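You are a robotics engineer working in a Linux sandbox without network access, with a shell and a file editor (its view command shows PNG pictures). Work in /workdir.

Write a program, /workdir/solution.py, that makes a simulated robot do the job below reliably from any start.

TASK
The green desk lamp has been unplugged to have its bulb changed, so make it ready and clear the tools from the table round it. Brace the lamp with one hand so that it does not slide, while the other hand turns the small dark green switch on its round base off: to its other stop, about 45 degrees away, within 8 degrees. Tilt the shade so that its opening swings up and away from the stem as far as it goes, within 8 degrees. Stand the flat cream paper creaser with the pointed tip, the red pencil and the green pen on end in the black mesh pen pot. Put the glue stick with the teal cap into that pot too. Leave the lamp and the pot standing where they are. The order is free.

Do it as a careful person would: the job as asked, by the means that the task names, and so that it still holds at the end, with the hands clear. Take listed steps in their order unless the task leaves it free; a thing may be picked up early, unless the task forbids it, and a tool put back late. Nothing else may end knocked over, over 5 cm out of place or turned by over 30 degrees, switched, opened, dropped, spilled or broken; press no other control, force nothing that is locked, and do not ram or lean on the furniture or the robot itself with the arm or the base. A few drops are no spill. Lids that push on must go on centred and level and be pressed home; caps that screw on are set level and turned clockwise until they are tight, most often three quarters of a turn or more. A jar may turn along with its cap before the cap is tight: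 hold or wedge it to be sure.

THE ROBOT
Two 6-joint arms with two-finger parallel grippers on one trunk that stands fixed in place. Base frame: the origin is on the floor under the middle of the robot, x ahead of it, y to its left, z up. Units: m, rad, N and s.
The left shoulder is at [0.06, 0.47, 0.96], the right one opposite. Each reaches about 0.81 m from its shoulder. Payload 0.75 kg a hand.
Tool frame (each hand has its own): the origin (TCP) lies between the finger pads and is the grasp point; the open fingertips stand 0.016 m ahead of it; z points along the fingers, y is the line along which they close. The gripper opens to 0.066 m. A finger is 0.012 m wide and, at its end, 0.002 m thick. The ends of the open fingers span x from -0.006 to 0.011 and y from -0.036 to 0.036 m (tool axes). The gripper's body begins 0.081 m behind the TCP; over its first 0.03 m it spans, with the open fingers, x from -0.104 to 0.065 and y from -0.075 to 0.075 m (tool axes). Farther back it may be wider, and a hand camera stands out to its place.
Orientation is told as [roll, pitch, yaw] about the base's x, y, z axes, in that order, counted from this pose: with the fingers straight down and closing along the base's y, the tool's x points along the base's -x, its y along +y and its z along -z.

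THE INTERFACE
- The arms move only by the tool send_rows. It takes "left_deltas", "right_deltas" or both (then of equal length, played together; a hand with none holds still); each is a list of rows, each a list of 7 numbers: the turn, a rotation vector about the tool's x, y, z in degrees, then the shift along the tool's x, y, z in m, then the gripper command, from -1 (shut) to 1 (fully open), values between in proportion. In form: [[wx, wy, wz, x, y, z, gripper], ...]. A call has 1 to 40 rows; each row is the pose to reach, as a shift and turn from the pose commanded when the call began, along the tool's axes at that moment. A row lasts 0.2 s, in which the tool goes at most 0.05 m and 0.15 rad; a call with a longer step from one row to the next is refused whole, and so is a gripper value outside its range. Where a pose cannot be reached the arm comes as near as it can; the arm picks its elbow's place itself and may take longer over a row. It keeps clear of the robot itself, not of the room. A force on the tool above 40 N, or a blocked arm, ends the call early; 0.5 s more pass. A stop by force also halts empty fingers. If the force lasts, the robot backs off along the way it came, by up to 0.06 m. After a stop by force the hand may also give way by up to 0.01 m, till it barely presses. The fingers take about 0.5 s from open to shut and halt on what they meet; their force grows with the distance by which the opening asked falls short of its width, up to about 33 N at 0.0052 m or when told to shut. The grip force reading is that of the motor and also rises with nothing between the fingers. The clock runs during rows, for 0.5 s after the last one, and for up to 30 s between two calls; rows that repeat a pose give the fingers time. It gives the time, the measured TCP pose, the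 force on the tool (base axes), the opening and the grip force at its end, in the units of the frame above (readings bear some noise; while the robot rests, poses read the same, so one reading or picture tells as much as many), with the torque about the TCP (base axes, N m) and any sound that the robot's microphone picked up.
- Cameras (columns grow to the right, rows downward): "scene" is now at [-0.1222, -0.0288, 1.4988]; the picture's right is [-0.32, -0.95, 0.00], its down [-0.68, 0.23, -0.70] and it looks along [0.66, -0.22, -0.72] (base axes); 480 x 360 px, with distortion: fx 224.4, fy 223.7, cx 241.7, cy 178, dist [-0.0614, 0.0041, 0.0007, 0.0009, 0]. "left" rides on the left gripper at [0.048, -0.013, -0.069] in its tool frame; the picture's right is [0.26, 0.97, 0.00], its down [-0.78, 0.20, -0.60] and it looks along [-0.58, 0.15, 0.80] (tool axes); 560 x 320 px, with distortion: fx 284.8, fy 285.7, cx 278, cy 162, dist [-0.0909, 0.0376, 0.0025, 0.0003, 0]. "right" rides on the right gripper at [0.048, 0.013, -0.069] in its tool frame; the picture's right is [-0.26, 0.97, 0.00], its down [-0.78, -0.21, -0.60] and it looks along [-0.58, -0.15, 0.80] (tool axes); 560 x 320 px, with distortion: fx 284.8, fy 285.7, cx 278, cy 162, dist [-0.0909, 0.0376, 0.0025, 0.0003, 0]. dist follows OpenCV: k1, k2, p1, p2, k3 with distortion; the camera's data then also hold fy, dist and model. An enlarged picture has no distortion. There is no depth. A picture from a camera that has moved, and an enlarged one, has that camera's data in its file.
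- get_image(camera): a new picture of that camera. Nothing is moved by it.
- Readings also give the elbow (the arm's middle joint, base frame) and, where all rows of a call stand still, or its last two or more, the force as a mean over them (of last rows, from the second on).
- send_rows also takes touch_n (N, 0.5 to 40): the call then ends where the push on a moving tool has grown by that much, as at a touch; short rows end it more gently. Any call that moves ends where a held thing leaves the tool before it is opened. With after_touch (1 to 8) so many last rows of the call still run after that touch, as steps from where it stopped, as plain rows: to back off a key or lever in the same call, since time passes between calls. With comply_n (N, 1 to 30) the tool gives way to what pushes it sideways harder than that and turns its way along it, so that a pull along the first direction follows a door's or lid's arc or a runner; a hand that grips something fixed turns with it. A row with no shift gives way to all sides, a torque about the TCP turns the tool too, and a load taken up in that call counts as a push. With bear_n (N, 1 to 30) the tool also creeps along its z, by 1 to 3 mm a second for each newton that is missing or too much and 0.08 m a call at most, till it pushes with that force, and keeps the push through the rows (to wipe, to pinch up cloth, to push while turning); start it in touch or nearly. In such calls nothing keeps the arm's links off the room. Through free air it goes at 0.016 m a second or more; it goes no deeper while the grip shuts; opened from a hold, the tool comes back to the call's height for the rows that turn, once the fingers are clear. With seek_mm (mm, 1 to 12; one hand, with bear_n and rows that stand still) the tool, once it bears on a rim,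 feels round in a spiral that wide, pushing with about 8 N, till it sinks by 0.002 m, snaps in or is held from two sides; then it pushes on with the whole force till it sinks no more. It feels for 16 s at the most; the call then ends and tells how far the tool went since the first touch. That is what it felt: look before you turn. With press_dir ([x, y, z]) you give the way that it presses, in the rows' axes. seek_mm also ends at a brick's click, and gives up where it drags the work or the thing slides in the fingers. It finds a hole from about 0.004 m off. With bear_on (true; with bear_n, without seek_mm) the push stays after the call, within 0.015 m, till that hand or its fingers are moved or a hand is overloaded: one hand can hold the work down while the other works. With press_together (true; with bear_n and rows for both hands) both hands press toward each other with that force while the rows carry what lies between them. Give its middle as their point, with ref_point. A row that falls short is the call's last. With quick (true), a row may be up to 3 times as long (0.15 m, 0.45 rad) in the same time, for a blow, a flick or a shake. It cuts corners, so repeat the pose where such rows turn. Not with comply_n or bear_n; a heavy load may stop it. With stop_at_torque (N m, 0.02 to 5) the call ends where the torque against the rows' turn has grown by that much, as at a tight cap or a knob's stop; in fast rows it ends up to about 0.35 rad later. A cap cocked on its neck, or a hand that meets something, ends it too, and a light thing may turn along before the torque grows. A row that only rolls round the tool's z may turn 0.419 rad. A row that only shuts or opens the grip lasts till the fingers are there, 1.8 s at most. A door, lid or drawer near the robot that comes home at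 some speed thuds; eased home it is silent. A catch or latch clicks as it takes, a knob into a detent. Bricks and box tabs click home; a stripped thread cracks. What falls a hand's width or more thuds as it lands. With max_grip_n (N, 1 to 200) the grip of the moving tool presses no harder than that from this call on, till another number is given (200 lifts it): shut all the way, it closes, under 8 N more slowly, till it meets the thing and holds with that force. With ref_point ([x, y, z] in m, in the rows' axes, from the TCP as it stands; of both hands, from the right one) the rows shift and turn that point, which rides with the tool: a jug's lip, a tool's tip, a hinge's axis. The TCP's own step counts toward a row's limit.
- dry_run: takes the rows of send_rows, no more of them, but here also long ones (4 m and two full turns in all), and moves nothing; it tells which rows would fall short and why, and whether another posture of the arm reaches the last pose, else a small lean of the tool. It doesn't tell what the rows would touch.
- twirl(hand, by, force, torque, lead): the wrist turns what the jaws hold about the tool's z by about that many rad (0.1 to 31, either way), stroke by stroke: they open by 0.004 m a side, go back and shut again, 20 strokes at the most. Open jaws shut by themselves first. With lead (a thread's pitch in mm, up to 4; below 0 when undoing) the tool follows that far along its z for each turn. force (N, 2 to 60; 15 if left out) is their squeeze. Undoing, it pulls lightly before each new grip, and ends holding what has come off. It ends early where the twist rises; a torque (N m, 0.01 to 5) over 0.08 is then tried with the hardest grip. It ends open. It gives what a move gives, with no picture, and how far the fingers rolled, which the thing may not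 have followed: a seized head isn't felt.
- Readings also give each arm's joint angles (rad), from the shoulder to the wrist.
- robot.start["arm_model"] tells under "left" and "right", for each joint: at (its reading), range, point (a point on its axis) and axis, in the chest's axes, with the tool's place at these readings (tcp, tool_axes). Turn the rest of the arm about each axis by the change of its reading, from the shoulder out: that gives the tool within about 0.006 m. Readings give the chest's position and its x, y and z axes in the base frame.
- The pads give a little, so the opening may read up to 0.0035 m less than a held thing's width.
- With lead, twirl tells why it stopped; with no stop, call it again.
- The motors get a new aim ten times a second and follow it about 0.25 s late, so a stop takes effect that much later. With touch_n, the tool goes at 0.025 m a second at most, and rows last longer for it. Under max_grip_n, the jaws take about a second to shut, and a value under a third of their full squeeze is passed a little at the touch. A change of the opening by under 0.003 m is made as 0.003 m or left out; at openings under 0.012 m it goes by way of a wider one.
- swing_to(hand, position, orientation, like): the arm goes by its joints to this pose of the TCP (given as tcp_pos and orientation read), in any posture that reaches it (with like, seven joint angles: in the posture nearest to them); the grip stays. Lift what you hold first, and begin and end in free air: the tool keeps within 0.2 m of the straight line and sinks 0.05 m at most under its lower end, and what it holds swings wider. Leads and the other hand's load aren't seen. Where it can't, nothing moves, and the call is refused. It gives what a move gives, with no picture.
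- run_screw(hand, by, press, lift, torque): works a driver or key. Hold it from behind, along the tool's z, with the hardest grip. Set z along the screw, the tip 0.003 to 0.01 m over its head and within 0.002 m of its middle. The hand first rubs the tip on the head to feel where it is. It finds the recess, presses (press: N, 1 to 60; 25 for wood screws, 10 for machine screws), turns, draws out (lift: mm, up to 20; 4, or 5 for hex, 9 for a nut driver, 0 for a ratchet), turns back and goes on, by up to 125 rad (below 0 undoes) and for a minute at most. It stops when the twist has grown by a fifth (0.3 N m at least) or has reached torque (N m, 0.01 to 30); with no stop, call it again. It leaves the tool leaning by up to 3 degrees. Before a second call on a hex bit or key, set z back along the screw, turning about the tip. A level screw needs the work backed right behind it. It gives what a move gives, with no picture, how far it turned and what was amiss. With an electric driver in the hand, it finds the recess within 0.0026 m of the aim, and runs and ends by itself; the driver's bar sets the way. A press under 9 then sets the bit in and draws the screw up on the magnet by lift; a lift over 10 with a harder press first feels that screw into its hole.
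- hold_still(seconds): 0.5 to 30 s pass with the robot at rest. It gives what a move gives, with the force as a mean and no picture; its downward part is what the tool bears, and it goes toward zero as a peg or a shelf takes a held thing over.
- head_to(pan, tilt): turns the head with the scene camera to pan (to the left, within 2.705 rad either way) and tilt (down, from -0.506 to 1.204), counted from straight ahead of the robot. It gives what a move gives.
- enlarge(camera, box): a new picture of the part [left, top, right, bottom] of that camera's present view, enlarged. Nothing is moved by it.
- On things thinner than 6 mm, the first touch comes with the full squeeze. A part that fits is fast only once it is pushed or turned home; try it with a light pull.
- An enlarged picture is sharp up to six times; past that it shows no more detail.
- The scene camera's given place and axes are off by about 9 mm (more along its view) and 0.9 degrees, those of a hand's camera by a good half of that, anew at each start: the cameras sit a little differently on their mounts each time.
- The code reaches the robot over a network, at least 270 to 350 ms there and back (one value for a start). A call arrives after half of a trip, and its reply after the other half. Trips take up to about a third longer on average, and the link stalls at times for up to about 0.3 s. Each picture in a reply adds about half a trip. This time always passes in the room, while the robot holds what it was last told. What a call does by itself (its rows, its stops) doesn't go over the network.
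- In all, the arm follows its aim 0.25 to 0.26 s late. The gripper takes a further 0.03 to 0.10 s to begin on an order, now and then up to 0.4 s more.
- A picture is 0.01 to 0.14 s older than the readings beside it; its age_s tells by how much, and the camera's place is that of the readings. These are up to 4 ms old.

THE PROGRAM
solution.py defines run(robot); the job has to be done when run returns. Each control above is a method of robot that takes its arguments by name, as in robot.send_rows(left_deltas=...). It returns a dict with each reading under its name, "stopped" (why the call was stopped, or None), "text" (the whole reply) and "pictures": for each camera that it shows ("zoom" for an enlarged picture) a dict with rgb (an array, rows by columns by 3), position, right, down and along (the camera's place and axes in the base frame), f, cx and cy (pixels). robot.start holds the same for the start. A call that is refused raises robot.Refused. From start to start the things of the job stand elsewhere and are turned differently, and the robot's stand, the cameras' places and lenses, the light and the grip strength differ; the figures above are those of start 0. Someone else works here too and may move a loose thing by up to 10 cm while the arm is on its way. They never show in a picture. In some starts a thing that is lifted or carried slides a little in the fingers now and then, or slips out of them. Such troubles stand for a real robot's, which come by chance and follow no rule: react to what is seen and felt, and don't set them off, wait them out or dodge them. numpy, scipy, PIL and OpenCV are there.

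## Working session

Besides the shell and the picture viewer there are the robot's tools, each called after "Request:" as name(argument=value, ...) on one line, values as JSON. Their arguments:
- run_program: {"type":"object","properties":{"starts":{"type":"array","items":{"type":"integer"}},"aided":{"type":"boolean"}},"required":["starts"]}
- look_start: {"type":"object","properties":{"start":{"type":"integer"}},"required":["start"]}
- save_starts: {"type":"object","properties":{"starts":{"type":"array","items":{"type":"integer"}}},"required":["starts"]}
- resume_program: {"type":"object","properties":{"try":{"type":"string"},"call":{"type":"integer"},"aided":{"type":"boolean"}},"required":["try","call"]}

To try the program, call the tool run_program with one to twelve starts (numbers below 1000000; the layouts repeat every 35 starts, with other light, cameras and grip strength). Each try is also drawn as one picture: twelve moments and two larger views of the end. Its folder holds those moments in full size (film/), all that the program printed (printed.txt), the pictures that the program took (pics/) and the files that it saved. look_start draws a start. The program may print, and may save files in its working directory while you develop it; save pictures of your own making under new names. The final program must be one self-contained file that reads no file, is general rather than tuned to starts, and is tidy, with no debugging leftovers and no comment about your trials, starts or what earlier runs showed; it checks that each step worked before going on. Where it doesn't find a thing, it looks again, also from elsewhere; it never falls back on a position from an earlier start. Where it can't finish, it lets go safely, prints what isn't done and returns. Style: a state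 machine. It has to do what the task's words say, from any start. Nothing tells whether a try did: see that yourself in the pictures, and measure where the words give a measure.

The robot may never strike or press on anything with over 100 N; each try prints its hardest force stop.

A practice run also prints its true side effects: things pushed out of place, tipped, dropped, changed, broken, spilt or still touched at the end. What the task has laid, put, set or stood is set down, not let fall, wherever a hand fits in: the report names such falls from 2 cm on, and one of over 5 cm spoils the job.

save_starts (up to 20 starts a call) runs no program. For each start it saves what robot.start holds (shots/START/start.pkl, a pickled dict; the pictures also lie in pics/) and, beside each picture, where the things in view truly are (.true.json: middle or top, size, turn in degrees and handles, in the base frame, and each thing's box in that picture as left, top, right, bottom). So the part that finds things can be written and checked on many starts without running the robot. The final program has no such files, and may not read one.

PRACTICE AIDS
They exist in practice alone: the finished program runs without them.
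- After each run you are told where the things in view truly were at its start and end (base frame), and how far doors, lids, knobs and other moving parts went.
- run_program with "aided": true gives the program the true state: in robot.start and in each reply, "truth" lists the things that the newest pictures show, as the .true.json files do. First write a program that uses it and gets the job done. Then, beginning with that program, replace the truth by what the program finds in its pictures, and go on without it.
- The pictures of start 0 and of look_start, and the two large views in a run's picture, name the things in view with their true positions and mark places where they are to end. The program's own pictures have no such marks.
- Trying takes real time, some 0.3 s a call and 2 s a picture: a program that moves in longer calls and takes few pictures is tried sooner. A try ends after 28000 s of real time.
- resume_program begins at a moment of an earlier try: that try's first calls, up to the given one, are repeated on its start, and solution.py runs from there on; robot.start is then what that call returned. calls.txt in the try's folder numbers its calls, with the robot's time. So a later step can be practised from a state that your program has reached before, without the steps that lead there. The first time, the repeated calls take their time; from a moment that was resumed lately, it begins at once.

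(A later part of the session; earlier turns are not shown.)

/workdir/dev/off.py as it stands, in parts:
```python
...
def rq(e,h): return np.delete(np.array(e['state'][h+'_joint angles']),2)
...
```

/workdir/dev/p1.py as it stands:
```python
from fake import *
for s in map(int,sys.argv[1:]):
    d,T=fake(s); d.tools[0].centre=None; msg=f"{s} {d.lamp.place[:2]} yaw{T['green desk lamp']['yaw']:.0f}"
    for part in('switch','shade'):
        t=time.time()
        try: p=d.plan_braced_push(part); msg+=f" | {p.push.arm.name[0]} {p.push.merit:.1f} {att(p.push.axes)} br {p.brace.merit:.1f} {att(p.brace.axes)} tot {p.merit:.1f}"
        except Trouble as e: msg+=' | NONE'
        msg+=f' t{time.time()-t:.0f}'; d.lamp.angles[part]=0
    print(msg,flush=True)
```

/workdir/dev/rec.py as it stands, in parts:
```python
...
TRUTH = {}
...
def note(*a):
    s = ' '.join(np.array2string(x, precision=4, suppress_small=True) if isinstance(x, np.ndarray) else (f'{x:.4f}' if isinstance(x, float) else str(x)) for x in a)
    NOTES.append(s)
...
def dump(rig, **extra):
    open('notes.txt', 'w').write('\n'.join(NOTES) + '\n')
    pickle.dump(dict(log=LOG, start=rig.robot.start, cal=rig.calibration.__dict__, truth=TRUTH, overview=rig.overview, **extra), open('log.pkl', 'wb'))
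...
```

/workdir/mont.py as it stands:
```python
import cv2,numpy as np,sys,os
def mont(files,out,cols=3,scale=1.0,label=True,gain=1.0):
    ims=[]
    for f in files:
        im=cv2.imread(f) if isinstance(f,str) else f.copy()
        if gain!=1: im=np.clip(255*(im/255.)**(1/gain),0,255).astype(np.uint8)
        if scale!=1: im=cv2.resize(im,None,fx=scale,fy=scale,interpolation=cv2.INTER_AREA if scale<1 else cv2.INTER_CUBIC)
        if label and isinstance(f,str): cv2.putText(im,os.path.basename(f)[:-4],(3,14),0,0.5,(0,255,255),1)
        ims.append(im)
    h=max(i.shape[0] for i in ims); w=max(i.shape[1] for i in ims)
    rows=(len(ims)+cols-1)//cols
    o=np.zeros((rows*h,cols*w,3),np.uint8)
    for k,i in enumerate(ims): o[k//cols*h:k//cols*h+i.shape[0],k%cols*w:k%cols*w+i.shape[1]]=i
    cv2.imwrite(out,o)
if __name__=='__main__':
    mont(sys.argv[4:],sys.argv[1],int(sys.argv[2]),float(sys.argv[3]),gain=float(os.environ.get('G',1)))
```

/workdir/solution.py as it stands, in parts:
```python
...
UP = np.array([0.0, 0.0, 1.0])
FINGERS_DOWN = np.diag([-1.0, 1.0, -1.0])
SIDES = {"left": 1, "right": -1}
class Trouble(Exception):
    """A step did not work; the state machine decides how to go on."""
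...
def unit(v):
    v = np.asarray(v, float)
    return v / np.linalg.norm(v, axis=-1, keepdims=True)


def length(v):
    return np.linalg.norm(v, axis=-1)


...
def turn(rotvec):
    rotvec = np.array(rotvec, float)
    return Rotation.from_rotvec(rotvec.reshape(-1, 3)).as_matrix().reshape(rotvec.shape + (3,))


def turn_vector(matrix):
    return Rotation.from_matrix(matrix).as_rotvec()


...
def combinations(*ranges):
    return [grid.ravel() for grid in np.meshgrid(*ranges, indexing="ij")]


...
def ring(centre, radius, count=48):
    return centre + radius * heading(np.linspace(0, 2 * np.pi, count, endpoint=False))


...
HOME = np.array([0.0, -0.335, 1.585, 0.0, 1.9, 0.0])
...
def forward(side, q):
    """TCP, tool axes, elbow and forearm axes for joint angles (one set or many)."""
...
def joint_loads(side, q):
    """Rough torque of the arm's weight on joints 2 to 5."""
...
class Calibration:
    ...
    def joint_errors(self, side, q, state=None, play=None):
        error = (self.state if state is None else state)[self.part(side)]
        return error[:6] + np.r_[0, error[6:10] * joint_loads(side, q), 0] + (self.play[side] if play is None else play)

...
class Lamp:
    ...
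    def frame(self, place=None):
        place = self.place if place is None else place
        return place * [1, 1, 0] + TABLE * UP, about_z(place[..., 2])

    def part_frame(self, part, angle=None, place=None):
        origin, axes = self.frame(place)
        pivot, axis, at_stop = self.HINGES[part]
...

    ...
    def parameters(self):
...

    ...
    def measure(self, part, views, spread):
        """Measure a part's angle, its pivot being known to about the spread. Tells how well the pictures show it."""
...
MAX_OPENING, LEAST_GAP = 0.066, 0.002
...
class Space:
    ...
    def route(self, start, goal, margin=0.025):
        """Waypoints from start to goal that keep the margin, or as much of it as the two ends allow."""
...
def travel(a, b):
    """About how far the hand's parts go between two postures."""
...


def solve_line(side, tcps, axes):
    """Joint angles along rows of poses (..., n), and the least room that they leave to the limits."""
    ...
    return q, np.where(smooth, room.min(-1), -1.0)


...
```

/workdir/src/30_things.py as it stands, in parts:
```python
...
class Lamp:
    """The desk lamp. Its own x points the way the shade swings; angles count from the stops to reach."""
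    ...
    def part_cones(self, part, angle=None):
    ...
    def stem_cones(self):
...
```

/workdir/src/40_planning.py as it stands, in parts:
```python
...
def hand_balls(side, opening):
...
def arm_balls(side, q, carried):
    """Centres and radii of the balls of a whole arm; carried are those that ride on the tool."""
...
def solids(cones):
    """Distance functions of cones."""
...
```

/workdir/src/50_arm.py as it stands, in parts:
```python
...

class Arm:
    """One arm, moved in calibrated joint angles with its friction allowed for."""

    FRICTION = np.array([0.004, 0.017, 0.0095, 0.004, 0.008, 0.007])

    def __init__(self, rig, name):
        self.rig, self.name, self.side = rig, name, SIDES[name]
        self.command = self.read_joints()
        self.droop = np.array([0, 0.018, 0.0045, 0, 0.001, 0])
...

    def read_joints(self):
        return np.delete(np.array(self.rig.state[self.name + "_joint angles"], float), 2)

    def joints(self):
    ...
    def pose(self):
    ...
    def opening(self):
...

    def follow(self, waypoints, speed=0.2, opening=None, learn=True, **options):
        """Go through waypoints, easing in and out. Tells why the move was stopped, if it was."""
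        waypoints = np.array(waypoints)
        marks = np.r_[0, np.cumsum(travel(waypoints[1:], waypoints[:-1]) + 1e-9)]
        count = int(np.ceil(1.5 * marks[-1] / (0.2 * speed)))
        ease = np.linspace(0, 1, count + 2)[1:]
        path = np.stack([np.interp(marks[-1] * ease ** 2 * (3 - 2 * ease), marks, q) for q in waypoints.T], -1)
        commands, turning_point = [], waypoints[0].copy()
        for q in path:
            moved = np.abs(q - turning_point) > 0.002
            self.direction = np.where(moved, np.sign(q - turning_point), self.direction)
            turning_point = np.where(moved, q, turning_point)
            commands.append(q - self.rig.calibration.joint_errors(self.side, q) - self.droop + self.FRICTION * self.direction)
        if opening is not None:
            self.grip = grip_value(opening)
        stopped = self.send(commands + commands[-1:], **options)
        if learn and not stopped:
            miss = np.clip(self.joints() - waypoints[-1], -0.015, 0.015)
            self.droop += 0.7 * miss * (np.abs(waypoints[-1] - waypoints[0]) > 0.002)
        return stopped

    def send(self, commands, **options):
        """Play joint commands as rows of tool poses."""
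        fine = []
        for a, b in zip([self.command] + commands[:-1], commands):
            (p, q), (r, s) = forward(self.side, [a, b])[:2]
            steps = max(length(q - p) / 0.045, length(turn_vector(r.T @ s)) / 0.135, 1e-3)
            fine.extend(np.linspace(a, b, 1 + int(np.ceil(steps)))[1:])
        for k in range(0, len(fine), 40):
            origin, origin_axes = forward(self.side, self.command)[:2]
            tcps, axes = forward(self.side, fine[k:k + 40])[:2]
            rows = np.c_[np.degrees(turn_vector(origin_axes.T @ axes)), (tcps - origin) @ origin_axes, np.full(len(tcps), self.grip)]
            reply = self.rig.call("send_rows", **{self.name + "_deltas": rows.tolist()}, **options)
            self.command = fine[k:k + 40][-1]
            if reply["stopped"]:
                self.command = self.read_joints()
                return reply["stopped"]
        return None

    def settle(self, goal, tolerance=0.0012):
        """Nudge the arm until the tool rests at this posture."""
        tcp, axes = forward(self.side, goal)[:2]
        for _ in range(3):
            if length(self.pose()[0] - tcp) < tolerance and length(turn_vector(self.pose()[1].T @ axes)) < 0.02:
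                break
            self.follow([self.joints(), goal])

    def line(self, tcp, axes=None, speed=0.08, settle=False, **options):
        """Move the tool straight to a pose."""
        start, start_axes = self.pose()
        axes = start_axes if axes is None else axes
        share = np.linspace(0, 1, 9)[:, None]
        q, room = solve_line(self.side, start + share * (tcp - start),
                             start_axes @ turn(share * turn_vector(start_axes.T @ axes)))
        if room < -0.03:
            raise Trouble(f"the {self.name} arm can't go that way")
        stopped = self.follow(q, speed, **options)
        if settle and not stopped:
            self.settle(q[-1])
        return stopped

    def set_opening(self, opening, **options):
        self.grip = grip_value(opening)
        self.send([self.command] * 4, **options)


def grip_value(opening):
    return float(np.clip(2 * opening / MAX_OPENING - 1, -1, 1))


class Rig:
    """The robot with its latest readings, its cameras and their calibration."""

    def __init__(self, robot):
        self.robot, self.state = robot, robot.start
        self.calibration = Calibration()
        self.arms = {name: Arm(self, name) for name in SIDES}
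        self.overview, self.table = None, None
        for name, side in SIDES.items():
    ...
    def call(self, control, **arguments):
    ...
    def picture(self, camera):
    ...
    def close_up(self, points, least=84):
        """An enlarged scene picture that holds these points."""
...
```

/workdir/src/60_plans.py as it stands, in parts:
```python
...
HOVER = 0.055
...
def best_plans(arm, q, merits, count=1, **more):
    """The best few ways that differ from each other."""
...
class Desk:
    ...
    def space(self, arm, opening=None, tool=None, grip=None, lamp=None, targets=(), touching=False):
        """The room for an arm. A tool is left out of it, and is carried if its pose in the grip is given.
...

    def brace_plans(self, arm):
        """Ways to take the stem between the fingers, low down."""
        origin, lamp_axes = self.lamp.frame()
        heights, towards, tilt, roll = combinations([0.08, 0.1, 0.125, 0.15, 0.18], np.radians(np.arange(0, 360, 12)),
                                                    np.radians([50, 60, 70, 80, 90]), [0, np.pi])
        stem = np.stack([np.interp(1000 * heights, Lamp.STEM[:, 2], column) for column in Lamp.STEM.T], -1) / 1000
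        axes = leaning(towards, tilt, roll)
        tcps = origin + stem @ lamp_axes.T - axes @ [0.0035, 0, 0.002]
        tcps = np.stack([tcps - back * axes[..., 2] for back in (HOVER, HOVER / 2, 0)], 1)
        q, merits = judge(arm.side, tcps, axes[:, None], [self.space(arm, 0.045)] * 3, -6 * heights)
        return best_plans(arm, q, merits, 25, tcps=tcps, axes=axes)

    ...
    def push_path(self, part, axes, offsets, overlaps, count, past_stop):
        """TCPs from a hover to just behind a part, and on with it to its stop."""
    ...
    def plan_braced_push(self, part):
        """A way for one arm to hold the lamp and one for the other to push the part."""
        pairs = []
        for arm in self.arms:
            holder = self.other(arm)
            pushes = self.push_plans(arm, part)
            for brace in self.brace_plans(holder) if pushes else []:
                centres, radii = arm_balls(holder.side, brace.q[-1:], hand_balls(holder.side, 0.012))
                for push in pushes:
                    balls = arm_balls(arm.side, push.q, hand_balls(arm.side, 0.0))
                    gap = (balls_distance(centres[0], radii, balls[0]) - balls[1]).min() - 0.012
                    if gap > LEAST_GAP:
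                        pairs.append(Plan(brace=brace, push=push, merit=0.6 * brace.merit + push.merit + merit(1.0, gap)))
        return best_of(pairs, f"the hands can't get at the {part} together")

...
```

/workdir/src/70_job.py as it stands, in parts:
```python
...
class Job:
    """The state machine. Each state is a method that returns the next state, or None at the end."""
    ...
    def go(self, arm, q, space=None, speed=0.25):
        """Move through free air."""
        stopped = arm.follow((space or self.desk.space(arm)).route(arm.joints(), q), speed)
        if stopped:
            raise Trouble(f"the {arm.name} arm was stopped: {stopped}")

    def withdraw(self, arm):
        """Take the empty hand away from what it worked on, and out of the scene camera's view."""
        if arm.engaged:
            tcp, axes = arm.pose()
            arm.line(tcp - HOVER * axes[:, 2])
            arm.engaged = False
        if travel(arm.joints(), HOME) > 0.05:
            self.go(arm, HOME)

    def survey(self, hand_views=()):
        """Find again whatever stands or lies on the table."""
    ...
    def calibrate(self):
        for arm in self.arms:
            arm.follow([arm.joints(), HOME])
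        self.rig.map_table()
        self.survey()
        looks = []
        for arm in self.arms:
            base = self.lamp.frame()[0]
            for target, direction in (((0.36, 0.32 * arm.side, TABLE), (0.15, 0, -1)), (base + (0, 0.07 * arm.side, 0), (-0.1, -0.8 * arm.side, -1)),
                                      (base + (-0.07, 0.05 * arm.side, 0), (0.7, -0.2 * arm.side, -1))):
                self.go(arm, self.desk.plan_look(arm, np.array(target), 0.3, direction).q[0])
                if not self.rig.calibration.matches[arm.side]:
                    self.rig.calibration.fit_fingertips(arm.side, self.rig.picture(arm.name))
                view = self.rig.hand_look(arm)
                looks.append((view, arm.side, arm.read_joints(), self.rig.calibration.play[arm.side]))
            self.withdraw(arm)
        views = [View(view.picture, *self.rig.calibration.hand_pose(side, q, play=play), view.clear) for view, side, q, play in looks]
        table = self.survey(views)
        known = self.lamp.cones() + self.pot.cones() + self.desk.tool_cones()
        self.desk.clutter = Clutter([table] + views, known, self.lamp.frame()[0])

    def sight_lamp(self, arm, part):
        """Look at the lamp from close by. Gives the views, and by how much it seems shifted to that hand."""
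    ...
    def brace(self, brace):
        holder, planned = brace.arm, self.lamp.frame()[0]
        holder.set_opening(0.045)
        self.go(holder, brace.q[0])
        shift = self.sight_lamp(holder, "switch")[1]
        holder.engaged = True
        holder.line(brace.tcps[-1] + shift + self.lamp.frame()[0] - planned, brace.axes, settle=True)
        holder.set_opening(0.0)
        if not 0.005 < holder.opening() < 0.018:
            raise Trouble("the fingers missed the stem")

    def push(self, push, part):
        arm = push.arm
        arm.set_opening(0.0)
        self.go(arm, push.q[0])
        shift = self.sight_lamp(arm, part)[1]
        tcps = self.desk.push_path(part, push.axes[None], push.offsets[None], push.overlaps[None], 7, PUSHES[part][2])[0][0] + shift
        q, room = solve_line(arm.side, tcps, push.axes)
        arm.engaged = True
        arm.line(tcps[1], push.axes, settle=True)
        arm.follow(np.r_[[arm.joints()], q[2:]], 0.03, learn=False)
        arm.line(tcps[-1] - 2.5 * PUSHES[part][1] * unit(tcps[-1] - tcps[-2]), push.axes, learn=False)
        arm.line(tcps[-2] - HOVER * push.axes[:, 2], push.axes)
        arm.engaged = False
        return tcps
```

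```bash
cd /workdir && python3 - <<'E'
import re
p='src/50_arm.py'; s=open(p).read()
a=s.index('class Arm:'); b=s.index('    def read_joints')
s=s[:a]+'''class Servo:
    """Learns how far from its command each joint comes to rest: its sag, less the friction in its way."""

    # For each joint, in mrad: the offset, the sag per N m of load, the friction, and the friction per N m.
    EXPECTED = [(0, 0, 2.5, 0), (-3.4, 2.9, 10.8, 1.2), (0, 0, 8.5, 0), (0, 20, 4, 0), (0, 5, 6, 0), (0, 0, 6, 0)]
    SPREAD = [(2, 0, 1, 0), (3, 0.5, 2, 0.3), (2, 0.7, 2, 0), (5, 15, 2, 0), (2, 6, 2, 0), (4, 0, 2, 0)]
    DRIFT = [(3, 0, 1, 0), (4, 0, 2, 0), (4, 0, 1.5, 0), (9, 0, 1.5, 0), (4, 0, 1.5, 0), (8, 0, 1.5, 0)]

    def __init__(self, side):
        self.side, self.terms = side, np.array(self.EXPECTED) / 1000
        self.doubt = self.variances(self.SPREAD)

    @staticmethod
    def variances(spreads):
        return np.eye(4) * (np.array(spreads)[:, None] / 1000) ** 2

    def factors(self, q, direction):
        load = np.r_[0, joint_loads(self.side, q), 0]
        return np.c_[np.ones(6), load, -direction, -direction * np.abs(load)]

    def offset(self, q, direction):
        return (self.factors(q, direction) * self.terms).sum(1)

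    def learn(self, q, direction, offset, distance):
        """A Kalman step for the joints that have just moved."""
        self.doubt += self.variances(self.DRIFT) * (0.02 + distance)
        factors = self.factors(q, direction) * np.abs(direction)[:, None]
        link = np.einsum("jab,jb->ja", self.doubt, factors)
        gain = link / ((link * factors).sum(1, keepdims=True) + 0.0012 ** 2)
        self.terms += gain * np.clip(offset - self.offset(q, direction), -0.015, 0.015)[:, None]
        self.doubt -= gain[:, :, None] * link[:, None]


class Arm:
    """One arm, moved in calibrated joint angles with its sag and friction allowed for."""

    def __init__(self, rig, name):
        self.rig, self.name, self.side = rig, name, SIDES[name]
        self.servo = Servo(self.side)
        self.command, self.command_known = self.read_joints(), False
        self.grip = 1.0
        self.way_out = None

'''+s[b:]
a=s.index('    def follow('); b=s.index('    def send(')
s=s[:a]+'''    def follow(self, waypoints, speed=0.2, free=True):
        """Go through waypoints, easing in and out, and let the joints relax there.

        Free means that the arm touches nothing, so that the servo can learn from the move.
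        """
        waypoints = np.array(waypoints)
        marks = np.r_[0, np.cumsum(travel(waypoints[1:], waypoints[:-1]) + 1e-9)]
        count = int(np.ceil(1.5 * marks[-1] / (0.2 * speed)))
        ease = np.linspace(0, 1, count + 2)[1:]
        path = np.stack([np.interp(marks[-1] * ease ** 2 * (3 - 2 * ease), marks, q) for q in waypoints.T], -1)
        commands, turning_point, direction = [], waypoints[0], np.zeros(6)
        for q in path:
            moved = np.abs(q - turning_point) > 0.002
            direction = np.where(moved, np.sign(q - turning_point), direction)
            turning_point = np.where(moved, q, turning_point)
            commands.append(self.command_for(q, direction))
        self.send(commands + [commands[-1], commands[-1], self.command_for(path[-1], 0.25 * direction)])
        if free and self.command_known and travel(path[-1], HOME) > 0.1:
            self.servo.learn(path[-1], direction, self.read_joints() - commands[-1], marks[-1])

    def command_for(self, q, direction):
        return q - self.rig.calibration.joint_errors(self.side, q) - self.servo.offset(q, direction)

'''+s[b:]
a=s.index('            if reply["stopped"]:'); b=s.index('def grip_value')
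s=s[:a]+'''            if reply["stopped"]:
                self.command, self.command_known = self.read_joints(), False
                raise Trouble(f"the {self.name} arm was stopped: {reply['stopped']}")

    def anchor(self):
        """Command the home pose outright, so that the rows count from a known pose."""
        tcp, axes = forward(self.side, HOME)[:2]
        reply = self.rig.call("swing_to", hand=self.name, position=tcp.tolist(), like=np.insert(HOME, 2, 0).tolist(),
                              orientation=Rotation.from_matrix(axes @ FINGERS_DOWN).as_euler("xyz").tolist())
        self.command, self.command_known = HOME, not reply["stopped"]

    def settle(self, goal, tolerance=0.0015):
        """Nudge the arm until the tool rests at this posture."""
        for _ in range(3):
            if length(self.pose()[0] - forward(self.side, goal)[0]) < tolerance:
                break
            self.follow([self.joints(), goal])

    def line(self, tcp, axes=None, speed=0.08, settle=False, free=True):
        """Move the tool straight to a pose."""
        start, start_axes = self.pose()
        axes = start_axes if axes is None else axes
        share = np.linspace(0, 1, 9)[:, None]
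        q, room = solve_line(self.side, start + share * (tcp - start),
                             start_axes @ turn(share * turn_vector(start_axes.T @ axes)))
        if room < -0.06:
            raise Trouble(f"the {self.name} arm can't go that way")
        self.follow(q, speed, free)
        if settle:
            self.settle(q[-1])

    def set_opening(self, opening):
        self.grip = float(np.clip(2 * opening / MAX_OPENING - 1, -1, 1))
        self.send([self.command] * 4)


'''+s[s.index('class Rig:'):]
s=s.replace('def send(self, commands, **options):','def send(self, commands):').replace('rows.tolist()}, **options)','rows.tolist()})')
open(p,'w').write(s)

p='src/60_plans.py'; s=open(p).read()
s=s.replace('''    def brace_plans(self, arm):
        """Ways to take the stem between the fingers, low down."""
        origin, lamp_axes = self.lamp.frame()
        heights, towards, tilt, roll = combinations([0.08, 0.1, 0.125, 0.15, 0.18], np.radians(np.arange(0, 360, 12)),''','''    def brace_plans(self, arm, part):
        """Ways to take the stem between the fingers: low down for the switch, high up for the shade."""
        origin, lamp_axes = self.lamp.frame()
        heights, towards, tilt, roll = combinations(np.arange(0.08, 0.24, 0.025), np.radians(np.arange(0, 360, 12)),''')
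s=s.replace('''* 3, -6 * heights)
        return best_plans(arm, q, merits, 25, tcps=tcps, axes=axes)''','''* 3, {"switch": -6, "shade": 10}[part] * heights)
        return best_plans(arm, q, merits, 40, tcps=tcps, axes=axes)''')
s=s.replace('self.brace_plans(holder) if pushes','self.brace_plans(holder, part) if pushes')
open(p,'w').write(s)

p='src/70_job.py'; s=open(p).read()
s=s.replace('''        stopped = arm.follow((space or self.desk.space(arm)).route(arm.joints(), q), speed)
        if stopped:
            raise Trouble(f"the {arm.name} arm was stopped: {stopped}")
''','''        arm.follow((space or self.desk.space(arm)).route(arm.joints(), q), speed)
''')
s=s.replace('''        if arm.engaged:
            tcp, axes = arm.pose()
            arm.line(tcp - HOVER * axes[:, 2])
            arm.engaged = False
        if travel(arm.joints(), HOME) > 0.05:
            self.go(arm, HOME)
''','''        if arm.way_out is not None:
            way_out, arm.way_out = arm.way_out, None
            arm.line(arm.pose()[0] + way_out, free=False)
        if travel(arm.joints(), HOME) > 0.05:
            self.go(arm, HOME)
        if not arm.command_known:
            arm.anchor()
''')
s=s.replace('''            arm.follow([arm.joints(), HOME])
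''','''            arm.follow([arm.joints(), HOME])
            arm.anchor()
''')
s=s.replace('holder.engaged = True','holder.way_out = -HOVER * brace.axes[:, 2]').replace('arm.engaged = True','arm.way_out = -HOVER * push.axes[:, 2]').replace('arm.engaged = False','arm.way_out = None').replace('learn=False','free=False')
open(p,'w').write(s)
E
cat > dev/e6.py <<'E'
def run(robot):
    job=Job(robot); rig=job.rig; L=job.lamp
    def tr(n): return TRUTH.get(n,{}).get('now')
    def lamp(): t=TRUTH['green desk lamp']; return t['centre'],t['yaw'],t['tilt'],t['foot_top_z']
    try:
        job.calibrate(); note('lamp',L.parameters(),lamp())
        p=job.desk.plan_braced_push('shade'); push=p.push; arm=push.arm; note('plan',p.merit,push.merit,arm.name,push.offsets,'brace z',p.brace.tcps[-1][2])
        job.brace(p.brace); note('stem',p.brace.arm.opening())
        arm.set_opening(0.0); job.go(arm,push.q[0])
        shift=job.sight_lamp(arm,'shade')[1]; note('shift',shift,lamp())
        tcps=job.desk.push_path('shade',push.axes[None],push.offsets[None],push.overlaps[None],8,np.radians(10))[0][0]+shift
        arm.line(tcps[1],push.axes,settle=True)
        for t in tcps[3:]:
            arm.line(t,push.axes,0.03,free=False); rig.picture('scene'); note('shade',tr('lamp shade'),lamp(),'holder',p.brace.arm.pose()[0],rig.state[p.brace.arm.name+'_ft_force'])
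            if tr('lamp shade')<-34.5: break
        arm.line(t-.02*unit(tcps[-1]-tcps[-2]),push.axes,free=False)
        arm.line(tcps[-3]-HOVER*push.axes[:,2],push.axes)
        L.angles['shade']=0.
        views,shift=job.sight_lamp(arm,'shade'); e=L.measure('shade',views,0.005); note('shade',np.degrees(L.angles['shade']),e,tr('lamp shade'),shift)
        job.withdraw(arm); p.brace.arm.set_opening(0.045); job.withdraw(p.brace.arm)
        job.survey()
        v=rig.close_up(ring(L.part_frame('shade')[0]-.05*UP,.13)); e=L.measure('shade',[v],0.005); note('shade',np.degrees(L.angles['shade']),e,tr('lamp shade'),L.parameters(),lamp())
    finally: dump(rig)
E
cat src/*.py dev/rec.py dev/e6.py > solution.py; cd dev; python3 p1.py 0 3 6 11
```

```text
0 [ 0.53 -0.03] yaw-90 | l 1.4 az-45 tilt15 br 2.3 az72 tilt70 tot 5.7 t2 | r 1.1 az105 tilt105 br 4.8 az-72 tilt90 tot 7.0 t4
3 [ 0.506 -0.047] yaw-2 | l 2.1 az-30 tilt60 br 2.3 az84 tilt70 tot 6.5 t3 | r 0.6 az15 tilt90 br 5.1 az-84 tilt90 tot 6.5 t5
6 [ 0.544 -0.055] yaw163 | r 0.8 az60 tilt60 br 1.4 az-24 tilt90 tot 4.7 t1 | r 1.9 az15 tilt90 br 4.4 az-72 tilt90 tot 7.4 t4
11 [ 0.463 -0.016] yaw175 | l 1.5 az-75 tilt45 br 2.3 az96 tilt60 tot 5.4 t3 | r 2.1 az30 tilt105 br 4.6 az-84 tilt90 tot 7.8 t7
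```

Request:
run_program(starts=[3,0,11], aided=true)

```text
start 3: the program ran to its end; ended at 219 s after 76 calls; force stops 0; side effects: none; picture: runs/010_start3/film.png
truly, at the start (base frame, m): green desk lamp middle [0.506, -0.047, 0.939], turned -2.0 degrees; lamp switch middle [0.436, -0.062, 0.79], turned to 45.0 degrees (shut 0.0, open 45.0); lamp shade middle [0.524, -0.086, 1.063], turned to 0.0 degrees (shut -35.0, open 20.0); bone folder middle [0.485, -0.286, 0.752], turned -107.0 degrees; pen pot middle [0.496, 0.248, 0.799], turned 10.0 degrees; pencil middle [0.299, 0.256, 0.754], turned 87.0 degrees; pen middle [0.383, 0.096, 0.755], turned -28.0 degrees; glue stick middle [0.337, -0.059, 0.798], turned -98.0 degrees
truly, at the end (base frame, m): green desk lamp middle [0.509, -0.046, 0.939], turned 1.0 degrees; lamp switch middle [0.441, -0.065, 0.79], turned to 45.0 degrees (shut 0.0, open 45.0); lamp shade middle [0.53, -0.109, 1.088], turned to -28.7 degrees (shut -35.0, open 20.0); bone folder middle [0.485, -0.286, 0.752], turned -107.0 degrees; pen pot middle [0.496, 0.248, 0.799], turned 10.0 degrees; pencil middle [0.299, 0.256, 0.754], turned 87.0 degrees; pen middle [0.383, 0.096, 0.755], turned -28.0 degrees; glue stick middle [0.337, -0.059, 0.798], turned -98.0 degrees
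truly, parts that move: lamp switch turns from 0 (shut) to 45 (open) degrees: 45 at the start, 45 to 45 on the way, 45 at the end; lamp shade turns from -35 (shut) to 20 (open) degrees: 0 at the start, -30.5 to 0.3 on the way, -28.7 at the end; glue gun switch slides from 0 (shut) to 7 (open) mm: 0 at the start, 0 to 0 on the way, 0 at the end

start 0: the program crashed; ended at 172 s after 61 calls; force stops 1, the hardest at 40 N; side effects: green lamp head is still touched; green lamp is still touched; picture: runs/010_start0/film.png
truly, at the start (base frame, m): green desk lamp middle [0.53, -0.03, 0.939], turned -90.0 degrees; lamp switch middle [0.512, 0.039, 0.79], turned to 45.0 degrees (shut 0.0, open 45.0); lamp shade middle [0.492, -0.05, 1.063], turned to 0.1 degrees (shut -35.0, open 20.0); bone folder middle [0.522, -0.172, 0.752], turned 163.0 degrees; pen pot middle [0.44, 0.14, 0.799], turned 108.0 degrees; pencil middle [0.321, 0.111, 0.754], turned 112.0 degrees; pen middle [0.353, -0.069, 0.755], turned 175.0 degrees; glue stick middle [0.411, -0.014, 0.798], turned 170.0 degrees
truly, at the end (base frame, m): green desk lamp middle [0.524, -0.037, 0.94], turned -89.0 degrees; lamp shade middle [0.463, -0.058, 1.083], turned to -23.7 degrees (shut -35.0, open 20.0); bone folder middle [0.522, -0.172, 0.752], turned 163.0 degrees; pen pot middle [0.44, 0.14, 0.799], turned 108.0 degrees; pencil middle [0.321, 0.111, 0.754], turned 112.0 degrees; pen middle [0.353, -0.069, 0.755], turned 175.0 degrees; glue stick middle [0.411, -0.014, 0.798], turned 170.0 degrees; green desk lamp cord middle [0.691, -0.046, 0.788]; eraser middle [0.7, -0.235, 0.756], turned -70.0 degrees; small pale pink paper rose middle [0.716, 0.149, 0.759], turned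 89.0 degrees; ivory paper rosebud middle [0.706, 0.174, 0.757], turned -12.0 degrees; small pale pink paper rose middle [0.75, 0.138, 0.759], turned 96.0 degrees; pale pink paper rosebud middle [0.739, 0.158, 0.758], turned 155.0 degrees; small pale pink paper rose middle [0.728, 0.178, 0.759], turned -120.0 degrees; red nozzle cap middle [0.814, 0.074, 0.756], turned 102.0 degrees; medium pale pink paper rose middle [0.76, 0.166, 0.76], turned -117.0 degrees
truly, parts that move: lamp switch turns from 0 (shut) to 45 (open) degrees: 45 at the start, 45 to 45 on the way, 45 at the end; lamp shade turns from -35 (shut) to 20 (open) degrees: 0.1 at the start, -23.7 to 0.3 on the way, -23.7 at the end
Traceback (most recent call last):
  File "solution.py", line 1488, in run
    arm.line(t,push.axes,0.03,free=False); rig.picture('scene'); note('shade',tr('lamp shade'),lamp(),'holder',p.brace.arm.pose()[0],rig.state[p.brace.arm.name+'_ft_force'])
    ~~~~~~~~^^^^^^^^^^^^^^^^^^^^^^^^^^^^^
  File "solution.py", line 1083, in line
    self.follow(q, speed, free)
    ~~~~~~~~~~~^^^^^^^^^^^^^^^^
  File "solution.py", line 1472, in _flw
    r = _follow(self, w, *a, **k)
  File "solution.py", line 1036, in follow
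    self.send(commands + [commands[-1], commands[-1], self.command_for(path[-1], 0.25 * direction)])
    ~~~~~~~~~^^^^^^^^^^^^^^^^^^^^^^^^^^^^^^^^^^^^^^^^^^^^^^^^^^^^^^^^^^^^^^^^^^^^^^^^^^^^^^^^^^^^^^^
  File "solution.py", line 1058, in send
    raise Trouble(f"the {self.name} arm was stopped: {reply['stopped']}")
<run_path>.Trouble: the right arm was stopped: stopped in row 14 (right hand): the force on the tool passed its limit at 40 N (the readings are from after the stop); the commanded pose is now the measured one

start 11: the program ran to its end; ended at 197 s after 76 calls; force stops 0; side effects: none; picture: runs/010_start11/film.png
truly, at the start (base frame, m): green desk lamp middle [0.463, -0.016, 0.939], turned 175.0 degrees; lamp shade middle [0.447, 0.023, 1.063], turned to 0.1 degrees (shut -35.0, open 20.0); bone folder middle [0.373, -0.237, 0.752], turned 31.0 degrees; pen pot middle [0.412, 0.349, 0.799], turned -161.0 degrees; pencil middle [0.341, 0.234, 0.754], turned 179.0 degrees; pen middle [0.264, 0.135, 0.755], turned 112.0 degrees; glue stick middle [0.25, -0.076, 0.798], turned 72.0 degrees
truly, at the end (base frame, m): green desk lamp middle [0.464, -0.015, 0.939], turned 174.0 degrees; lamp shade middle [0.453, 0.053, 1.095], turned to -34.7 degrees (shut -35.0, open 20.0); bone folder middle [0.373, -0.237, 0.752], turned 31.0 degrees; pen pot middle [0.412, 0.349, 0.799], turned -161.0 degrees; pencil middle [0.341, 0.234, 0.754], turned 179.0 degrees; pen middle [0.264, 0.135, 0.755], turned 112.0 degrees; glue stick middle [0.25, -0.076, 0.798], turned 72.0 degrees
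truly, parts that move: lamp shade turns from -35 (shut) to 20 (open) degrees: 0.1 at the start, -35 to 0.3 on the way, -34.7 at the end; lamp switch turns from 0 (shut) to 45 (open) degrees: 45 at the start, 45 to 45 on the way, 45 at the end
```

```bash
cd /workdir; for s in 3 0 11; do echo "== $s"; tail -n +17 runs/010_start$s/notes.txt | cut -c1-200; done; head -17 runs/010_start3/notes.txt
```

```text
== 3
lamp [ 0.5056 -0.0444 -1.6021  0.6173  0.7854] ([0.506, -0.047, 0.939], -2.0, 0, [0.75, 1.129])
plan 6.5876 0.5482 right [-0.03  0.  ] brace z 0.9765
#37 l miss [ 0.5 -0.5 -5. ] F [-7.0, 3.8, -1.5] op 0.0450
#38 look 1 True [ 1.1736  0.8016 -0.6024]
#40 l miss [-0.1  0.8  4.9] F [-6.8, 3.7, 3.7] op 0.0450
#41 l miss [-0.3  0.5 -0.2] F [-11.1, 7.7, -0.1] op 0.0450
stem 0.0090
#45 r miss [ 1.9 -1.7 -0.4] F [-3.7, -10.6, -1.1] op 0.0000
#46 look -1 True [-0.8613  0.6919 -4.5372]
shift [-0.0021 -0.001   0.0023] ([0.506, -0.047, 0.939], -2.0, 0, [0.75, 1.129])
#49 r miss [-0.6  0.9 -0. ] F [-3.9, -6.4, -1.2] op 0.0000
#50 r miss [-3.4  5.4 -4.2] F [6.7, 14.3, -3.1] op 0.0000
shade -0.4000 ([0.506, -0.047, 0.939], -2.0, 0, [0.75, 1.129]) holder [ 0.5081 -0.0303  0.9733] [-0.7, 1.2, -0.2]
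#52 r miss [-5.7  8.4 -4.1] F [3.7, 15.0, -0.8] op 0.0000
shade -4.2000 ([0.506, -0.047, 0.939], -2.0, 0, [0.75, 1.129]) holder [ 0.5073 -0.0311  0.9735] [-0.3, -0.6, 0.8]
#54 r miss [-6.3  7.2 -5.3] F [-1.3, 5.3, -4.9] op 0.0000
shade -9.0000 ([0.507, -0.048, 0.939], -2.0, 0, [0.75, 1.129]) holder [ 0.5077 -0.0311  0.9734] [0.1, -1.5, -0.7]
#56 r miss [-6.8  9.  -7.8] F [1.7, 14.0, -5.9] op 0.0000
shade -12.5000 ([0.507, -0.048, 0.939], -2.0, 0, [0.75, 1.129]) holder [ 0.508  -0.0311  0.9736] [-0.1, -1.2, 0.9]
#58 r miss [-5.   6.6 -7.6] F [-0.1, 9.3, -6.7] op 0.0000
shade -19.2000 ([0.508, -0.047, 0.939], -1.0, 0, [0.75, 1.129]) holder [ 0.5083 -0.031   0.9733] [0.9, -1.7, 0.5]
#60 r miss [-4.6  7.7 -8.2] F [2.5, 11.6, -4.4] op 0.0000
shade -23.9000 ([0.509, -0.047, 0.939], 0.0, 0, [0.75, 1.129]) holder [ 0.5095 -0.0301  0.9736] [2.7, -2.6, 0.3]
#62 r miss [-4.3  4.8 -6.4] F [2.9, 10.7, -3.6] op 0.0000
shade -30.5000 ([0.509, -0.047, 0.939], 1.0, 0, [0.75, 1.129]) holder [ 0.5095 -0.0301  0.9736] [1.9, -1.4, -0.3]
#64 r miss [-1.5  0.  -0.1] F [-2.7, -4.0, -1.1] op 0.0000
#65 r miss [0.  0.3 1. ] F [2.7, 1.9, -1.3] op 0.0000
#66 look -1 True [ 0.1497  1.1514 -0.4223]
shade 6.3478 0.7222 -28.9000 [ 0.0015  0.0007 -0.0091]
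#70 r miss [-0.6 -0.1  0.5] F [-1.4, -0.2, -3.8] op 0.0000
#72 l miss [-0.5  0.  -3.2] F [6.0, -3.7, -4.1] op 0.0450
#73 l miss [ 0.9 -0.1 -0.6] F [6.3, 0.6, 6.0] op 0.0450
shade 6.4365 0.5915 -28.7000 [ 0.5104 -0.0439 -1.5432  0.1123  0.7854] ([0.509, -0.046, 0.939], 1.0, 0, [0.75, 1.129])
== 0
lamp [ 0.5258 -0.0337 -3.1078  0.7768  0.7854] ([0.53, -0.03, 0.939], -90.0, 0, [0.75, 1.129])
plan 6.7382 0.8375 right [0.015 0.   ] brace z 0.9585
#38 l miss [-0.3  0.3 -0.9] F [-4.0, 6.6, 0.4] op 0.0450
#39 look 1 False [0. 0. 0.]
#41 l miss [0.4 0.9 0.1] F [-1.5, 0.5, 0.3] op 0.0450
stem 0.0096
#44 r miss [0.7 0.9 2.7] F [-22.0, -6.0, 1.2] op 0.0000
#45 look -1 False [0. 0. 0.]
shift [-0.001  -0.0008 -0.0026] ([0.53, -0.03, 0.939], -90.0, 0, [0.75, 1.129])
#48 r miss [-0.3 -0.8 -1.1] F [9.9, 2.4, -3.5] op 0.0000
#49 r miss [ 1.4  0.5 -3.3] F [22.9, 8.4, -5.2] op 0.0000
shade 0.3000 ([0.53, -0.03, 0.939], -90.0, 0, [0.75, 1.129]) holder [ 0.5345 -0.0366  0.9592] [-0.2, 2.8, 0.5]
#51 r miss [ 4.2 -0.8 -4.8] F [23.1, 7.4, -5.3] op 0.0000
shade -2.5000 ([0.53, -0.03, 0.939], -90.0, 0, [0.75, 1.129]) holder [ 0.5334 -0.0377  0.9593] [-1.5, 1.2, 0.8]
#53 r miss [ 4.9 -2.2 -5.9] F [6.9, 1.2, -5.8] op 0.0000
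shade -8.8000 ([0.53, -0.03, 0.94], -90.0, 0, [0.75, 1.129]) holder [ 0.5335 -0.0375  0.9597] [-1.8, 0.9, -0.9]
#55 r miss [ 8.3 -4.5 -9.4] F [22.2, 5.3, -2.4] op 0.0000
shade -12.1000 ([0.528, -0.032, 0.94], -90.0, 1, [0.75, 1.131]) holder [ 0.5314 -0.0396  0.9599] [-1.6, 1.2, 0.4]
#57 r miss [ 12.2  -7.8 -13.1] F [13.0, 0.7, -8.9] op 0.0000
shade -15.8000 ([0.527, -0.034, 0.941], -90.0, 1, [0.749, 1.133]) holder [ 0.5299 -0.0415  0.9623] [-2.9, 1.0, 0.1]
#59 r miss [ 14.6  -9.3 -17.6] F [28.9, 3.5, -12.7] op 0.0000
shade -19.3000 ([0.525, -0.035, 0.941], -90.0, 1, [0.749, 1.132]) holder [ 0.5278 -0.0429  0.9613] [-4.9, 1.8, 0.1]
#61 STOPPED stopped in row 14 (right hand): the force on the tool passed its limit at 40 N (the readings are from after the stop); the commanded pose is now the measured one
== 11
lamp [ 0.4532 -0.0188  1.4727  0.5963  0.7854] ([0.463, -0.016, 0.939], 175.0, 0, [0.75, 1.129])
plan 7.8539 2.1000 right [0.015 0.   ] brace z 0.9265
#37 l miss [0.6 0.1 0. ] F [-10.9, 5.5, 2.1] op 0.0450
#38 look 1 True [-3.1285 -0.5491 -2.3137]
#40 l miss [ 0.4  0.7 -0.4] F [-9.8, 7.9, 0.9] op 0.0450
stem 0.0100
#44 r miss [-0.8  2.5 -0.9] F [0.3, 0.4, -0.7] op 0.0000
#45 look -1 True [ 4.6034 -1.6644 -2.4429]
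shift [ 0.0008 -0.0041 -0.0068] ([0.463, -0.016, 0.939], 175.0, 0, [0.75, 1.129])
#48 r miss [-0.3 -0.9  2.9] F [-3.5, -5.0, 3.8] op 0.0000
#49 r miss [-0.7  0.8  0.2] F [-1.2, -2.0, -0.3] op 0.0000
#50 r miss [ 3.9 -3.  -3.4] F [-1.4, -5.6, -0.9] op 0.0000
shade -3.8000 ([0.463, -0.016, 0.939], 175.0, 0, [0.75, 1.129]) holder [ 0.4526 -0.0262  0.9274] [-0.4, 2.0, -0.2]
#52 r miss [ 3.7 -2.7 -4.5] F [-0.2, -4.0, 1.0] op 0.0000
shade -9.7000 ([0.463, -0.016, 0.939], 175.0, 0, [0.75, 1.129]) holder [ 0.4526 -0.0262  0.9274] [-1.1, 1.1, 0.3]
#54 r miss [ 4.7 -4.1 -4.5] F [0.9, -1.0, -0.3] op 0.0000
shade -14.9000 ([0.463, -0.016, 0.939], 175.0, 0, [0.75, 1.129]) holder [ 0.4526 -0.0262  0.9274] [-0.7, 0.6, 0.2]
#56 r miss [ 5.  -3.9 -5.2] F [-0.8, -5.0, -1.7] op 0.0000
shade -20.6000 ([0.463, -0.016, 0.939], 175.0, 0, [0.75, 1.129]) holder [ 0.4522 -0.0262  0.9269] [-13.5, 9.3, 2.4]
#58 r miss [ 3.6 -2.3 -2.9] F [-0.5, -2.0, -0.4] op 0.0000
shade -27.9000 ([0.464, -0.016, 0.939], 174.0, 0, [0.75, 1.129]) holder [ 0.4533 -0.0257  0.9277] [-11.1, 7.2, 2.2]
#60 r miss [ 4.1 -3.1 -3.6] F [-3.1, -10.5, -0.3] op 0.0000
shade -33.2000 ([0.464, -0.016, 0.939], 174.0, 0, [0.75, 1.129]) holder [ 0.4533 -0.0257  0.9277] [-3.7, 2.5, 0.7]
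#62 r miss [ 7.2 -7.3 -7.3] F [-4.0, -13.5, -0.4] op 0.0000
shade -35.0000 ([0.466, -0.015, 0.94], 173.0, 0, [0.75, 1.13]) holder [ 0.4551 -0.0241  0.9288] [-2.8, 3.8, 0.7]
#64 r miss [ 0.7 -1.  -6.3] F [1.8, 0.9, -3.4] op 0.0000
#65 r miss [ 1.7 -0.2 -4.7] F [1.5, 3.5, -2.8] op 0.0000
#66 look -1 True [-1.1005  0.6564  2.5636]
shade 1.2247 0.5523 -34.9000 [ 0.0012 -0.0017 -0.0041]
#70 r miss [-1.3  0.6  1.4] F [1.8, 0.4, 1.6] op 0.0000
#72 l miss [ 0.8 -0.6 -2.2] F [9.1, -5.5, -4.9] op 0.0445
#73 l miss [-0.1  1.6 -0.2] F [4.0, 1.6, 0.8] op 0.0445
shade -0.5263 0.4774 -34.7000 [ 0.4555 -0.0171  1.4629 -0.0092  0.7854] ([0.464, -0.015, 0.939], 174.0, 0, [0.75, 1.129])
#1 l miss [ 0.8 -0.3  0.1] F [7.1, -1.6, 7.8] op 0.0660
#3 r miss [-0.5 -2.4 -0.8] F [2.8, -0.7, 1.3] op 0.0660
#17 l miss [-2.4  0.8 -3.8] F [-4.8, 2.2, -2.6] op 0.0660
#19 look 1 True [-5.0871  2.4482  1.4266]
#20 l miss [ 0.9 -0.1  0.1] F [-0.5, 0.5, 0.4] op 0.0660
#21 look 1 True [ 0.7303 -0.3487  0.66  ]
#22 l miss [-0.3  1.5  0.3] F [4.7, -7.0, 3.3] op 0.0660
#23 look 1 True [0.5669 0.56   0.0609]
#24 l miss [ 1.4 -0.2 -1.2] F [5.4, 0.2, 3.9] op 0.0660
#25 r miss [-1.5 -0.3 -4.5] F [3.1, 0.1, -0.8] op 0.0660
#27 look -1 True [-1.3363  0.5036  0.0073]
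#28 r miss [-0.5  0.5  0.2] F [-0.4, -0.2, 0.1] op 0.0660
#29 look -1 True [ 3.3633 -3.0391 -0.6565]
#31 r miss [-0.8 -0.5 -1.1] F [2.2, 4.5, -1.8] op 0.0660
#32 look -1 True [-0.5739  0.2043  0.5836]
#33 r miss [-1.3 -1.2  0.3] F [-0.4, 1.4, -3.6] op 0.0660
lamp [ 0.5056 -0.0444 -1.6021  0.6173  0.7854] ([0.506, -0.047, 0.939], -2.0, 0, [0.75, 1.129])
```

```bash
cd /workdir; ls runs/010_start0/pics | tail -12; rm -f v/a.png; python3 - <<'E'
import sys; sys.path.insert(0,'dev')
from off import *
D,cal=load('010_start0')
ims=[]
for k,e in enumerate(D['log']):
    if k>43 and e['control'] in('get_image','enlarge'):
        p=list(e['reply']['pictures'].values())[0]; im=p['rgb'][...,::-1]
        if e['control']=='get_image' and e['kw']['camera']=='scene': im=cv2.resize(im[70:205,170:350],(480,360),interpolation=cv2.INTER_CUBIC)
        else: im=cv2.resize(im,(480,int(480*im.shape[0]/im.shape[1])))
        ims.append(im)
mont([ims[i] for i in (0,2,3,5,7,8)],'v/a.png',3,gain=1.6)
E
```

```text
066_scene.json
066_scene.png
068_scene.json
068_scene.png
070_scene.json
070_scene.png
072_scene.json
072_scene.png
074_scene.json
074_scene.png
076_scene.json
076_scene.png
```

View /workdir/v/a.png

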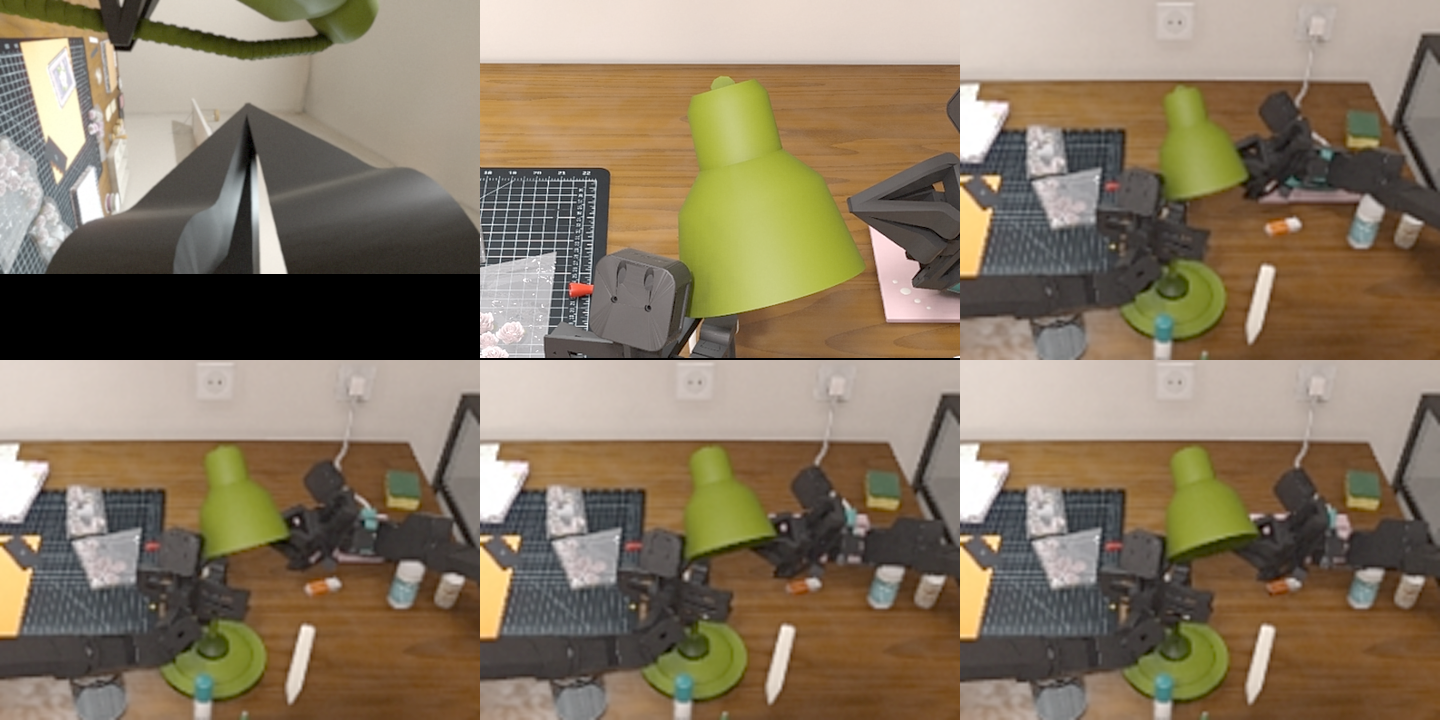

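```bash
cd /workdir/dev; cat > t11.py <<'E'
from off import *
for r,angs in (('010_start0',None),('010_start3',None),('010_start11',None)):
    D,cal=load(r); print(r)
    for k,e in enumerate(D['log']):
        if k>47 and e['control']=='get_image' and e['kw']['camera']=='scene':
            T={t['name']:t for t in e['reply']['truth']}; L=Lamp(); t=T['green desk lamp']; L.place=np.r_[t['centre'][:2],np.radians(t['yaw']-90)]
            L.angles['shade']=np.radians(T['lamp shade']['now']+35); out=[]
            for h,s in SIDES.items():
                q=rq(e,h); q=q+cal.joint_errors(s,q); c,rad=arm_balls(s,q[None],hand_balls(s,e['state'][h+'_opening'])); c=c[0]
                for nm,cones in(('shade',L.part_cones('shade')),('stem',L.stem_cones())):
                    d=np.min([f(c) for f in solids(cones)],0)-rad; out.append(f'{h[0]}-{nm} {d.min()*1000:.0f}[{d.argmin()}]')
                if h=='right':
                    d=np.min([f(c) for f in solids(L.part_cones('shade'))],0)-rad; p=c[d.argmin()]; o,A=L.part_frame('shade'); l=(p-o)@A
                    hinge=L.frame()[1][:,1]; n=unit(A@(unit(l*[1,1,0])-.24*UP)); arm=np.cross(p-o,-n)@hinge
                    out.append(f'at z{l[2]*1000:.0f} lever {arm*1000:.0f} full {length(np.cross(p-o,hinge))*1000:.0f}')
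            print(k,T['lamp shade']['now'],*out)
E
python3 t11.py
```

```text
010_start0
49 0.3 l-shade 7[50] l-stem -8[2] r-shade -1[1] r-stem 34[17] at z98 lever -97 full 102
51 -2.5 l-shade 4[50] l-stem -7[2] r-shade -5[1] r-stem 41[17] at z102 lever -99 full 104
53 -8.8 l-shade -4[50] l-stem -7[2] r-shade -6[1] r-stem 50[17] at z104 lever -100 full 105
55 -12.1 l-shade -7[50] l-stem -7[2] r-shade -6[1] r-stem 56[19] at z105 lever -101 full 106
57 -15.8 l-shade -8[50] l-stem -6[2] r-shade -6[1] r-stem 62[19] at z106 lever -101 full 107
59 -19.3 l-shade -11[50] l-stem -6[2] r-shade -7[1] r-stem 67[21] at z107 lever -101 full 107
010_start3
50 -0.4 l-shade 27[18] l-stem -3[22] r-shade 3[0] r-stem 26[18] at z78 lever -61 full 92
52 -4.2 l-shade 33[18] l-stem -4[22] r-shade 3[0] r-stem 34[18] at z76 lever -57 full 90
54 -9.0 l-shade 43[18] l-stem -4[22] r-shade 3[0] r-stem 44[18] at z77 lever -53 full 90
56 -12.5 l-shade 51[18] l-stem -4[22] r-shade 2[0] r-stem 51[18] at z78 lever -51 full 91
58 -19.2 l-shade 58[24] l-stem -5[22] r-shade 0[0] r-stem 62[18] at z79 lever -48 full 91
60 -23.9 l-shade 60[22] l-stem -4[22] r-shade 1[0] r-stem 67[20] at z77 lever -44 full 89
62 -30.5 l-shade 64[18] l-stem -4[22] r-shade 0[0] r-stem 75[20] at z77 lever -39 full 89
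010_start11
50 -3.8 l-shade 19[53] l-stem -10[22] r-shade 5[17] r-stem 35[1] at z96 lever -97 full 102
52 -9.7 l-shade 17[53] l-stem -10[22] r-shade 4[17] r-stem 41[5] at z97 lever -97 full 103
54 -14.9 l-shade 16[53] l-stem -10[22] r-shade 4[17] r-stem 44[7] at z96 lever -96 full 102
56 -20.6 l-shade 19[53] l-stem -10[22] r-shade 3[17] r-stem 49[7] at z96 lever -96 full 101
58 -27.9 l-shade 25[53] l-stem -10[22] r-shade 4[17] r-stem 56[9] at z94 lever -92 full 98
60 -33.2 l-shade 32[53] l-stem -10[22] r-shade 3[17] r-stem 60[11] at z93 lever -91 full 97
62 -35.0 l-shade 34[53] l-stem -10[21] r-shade 2[17] r-stem 60[11] at z92 lever -90 full 96
```

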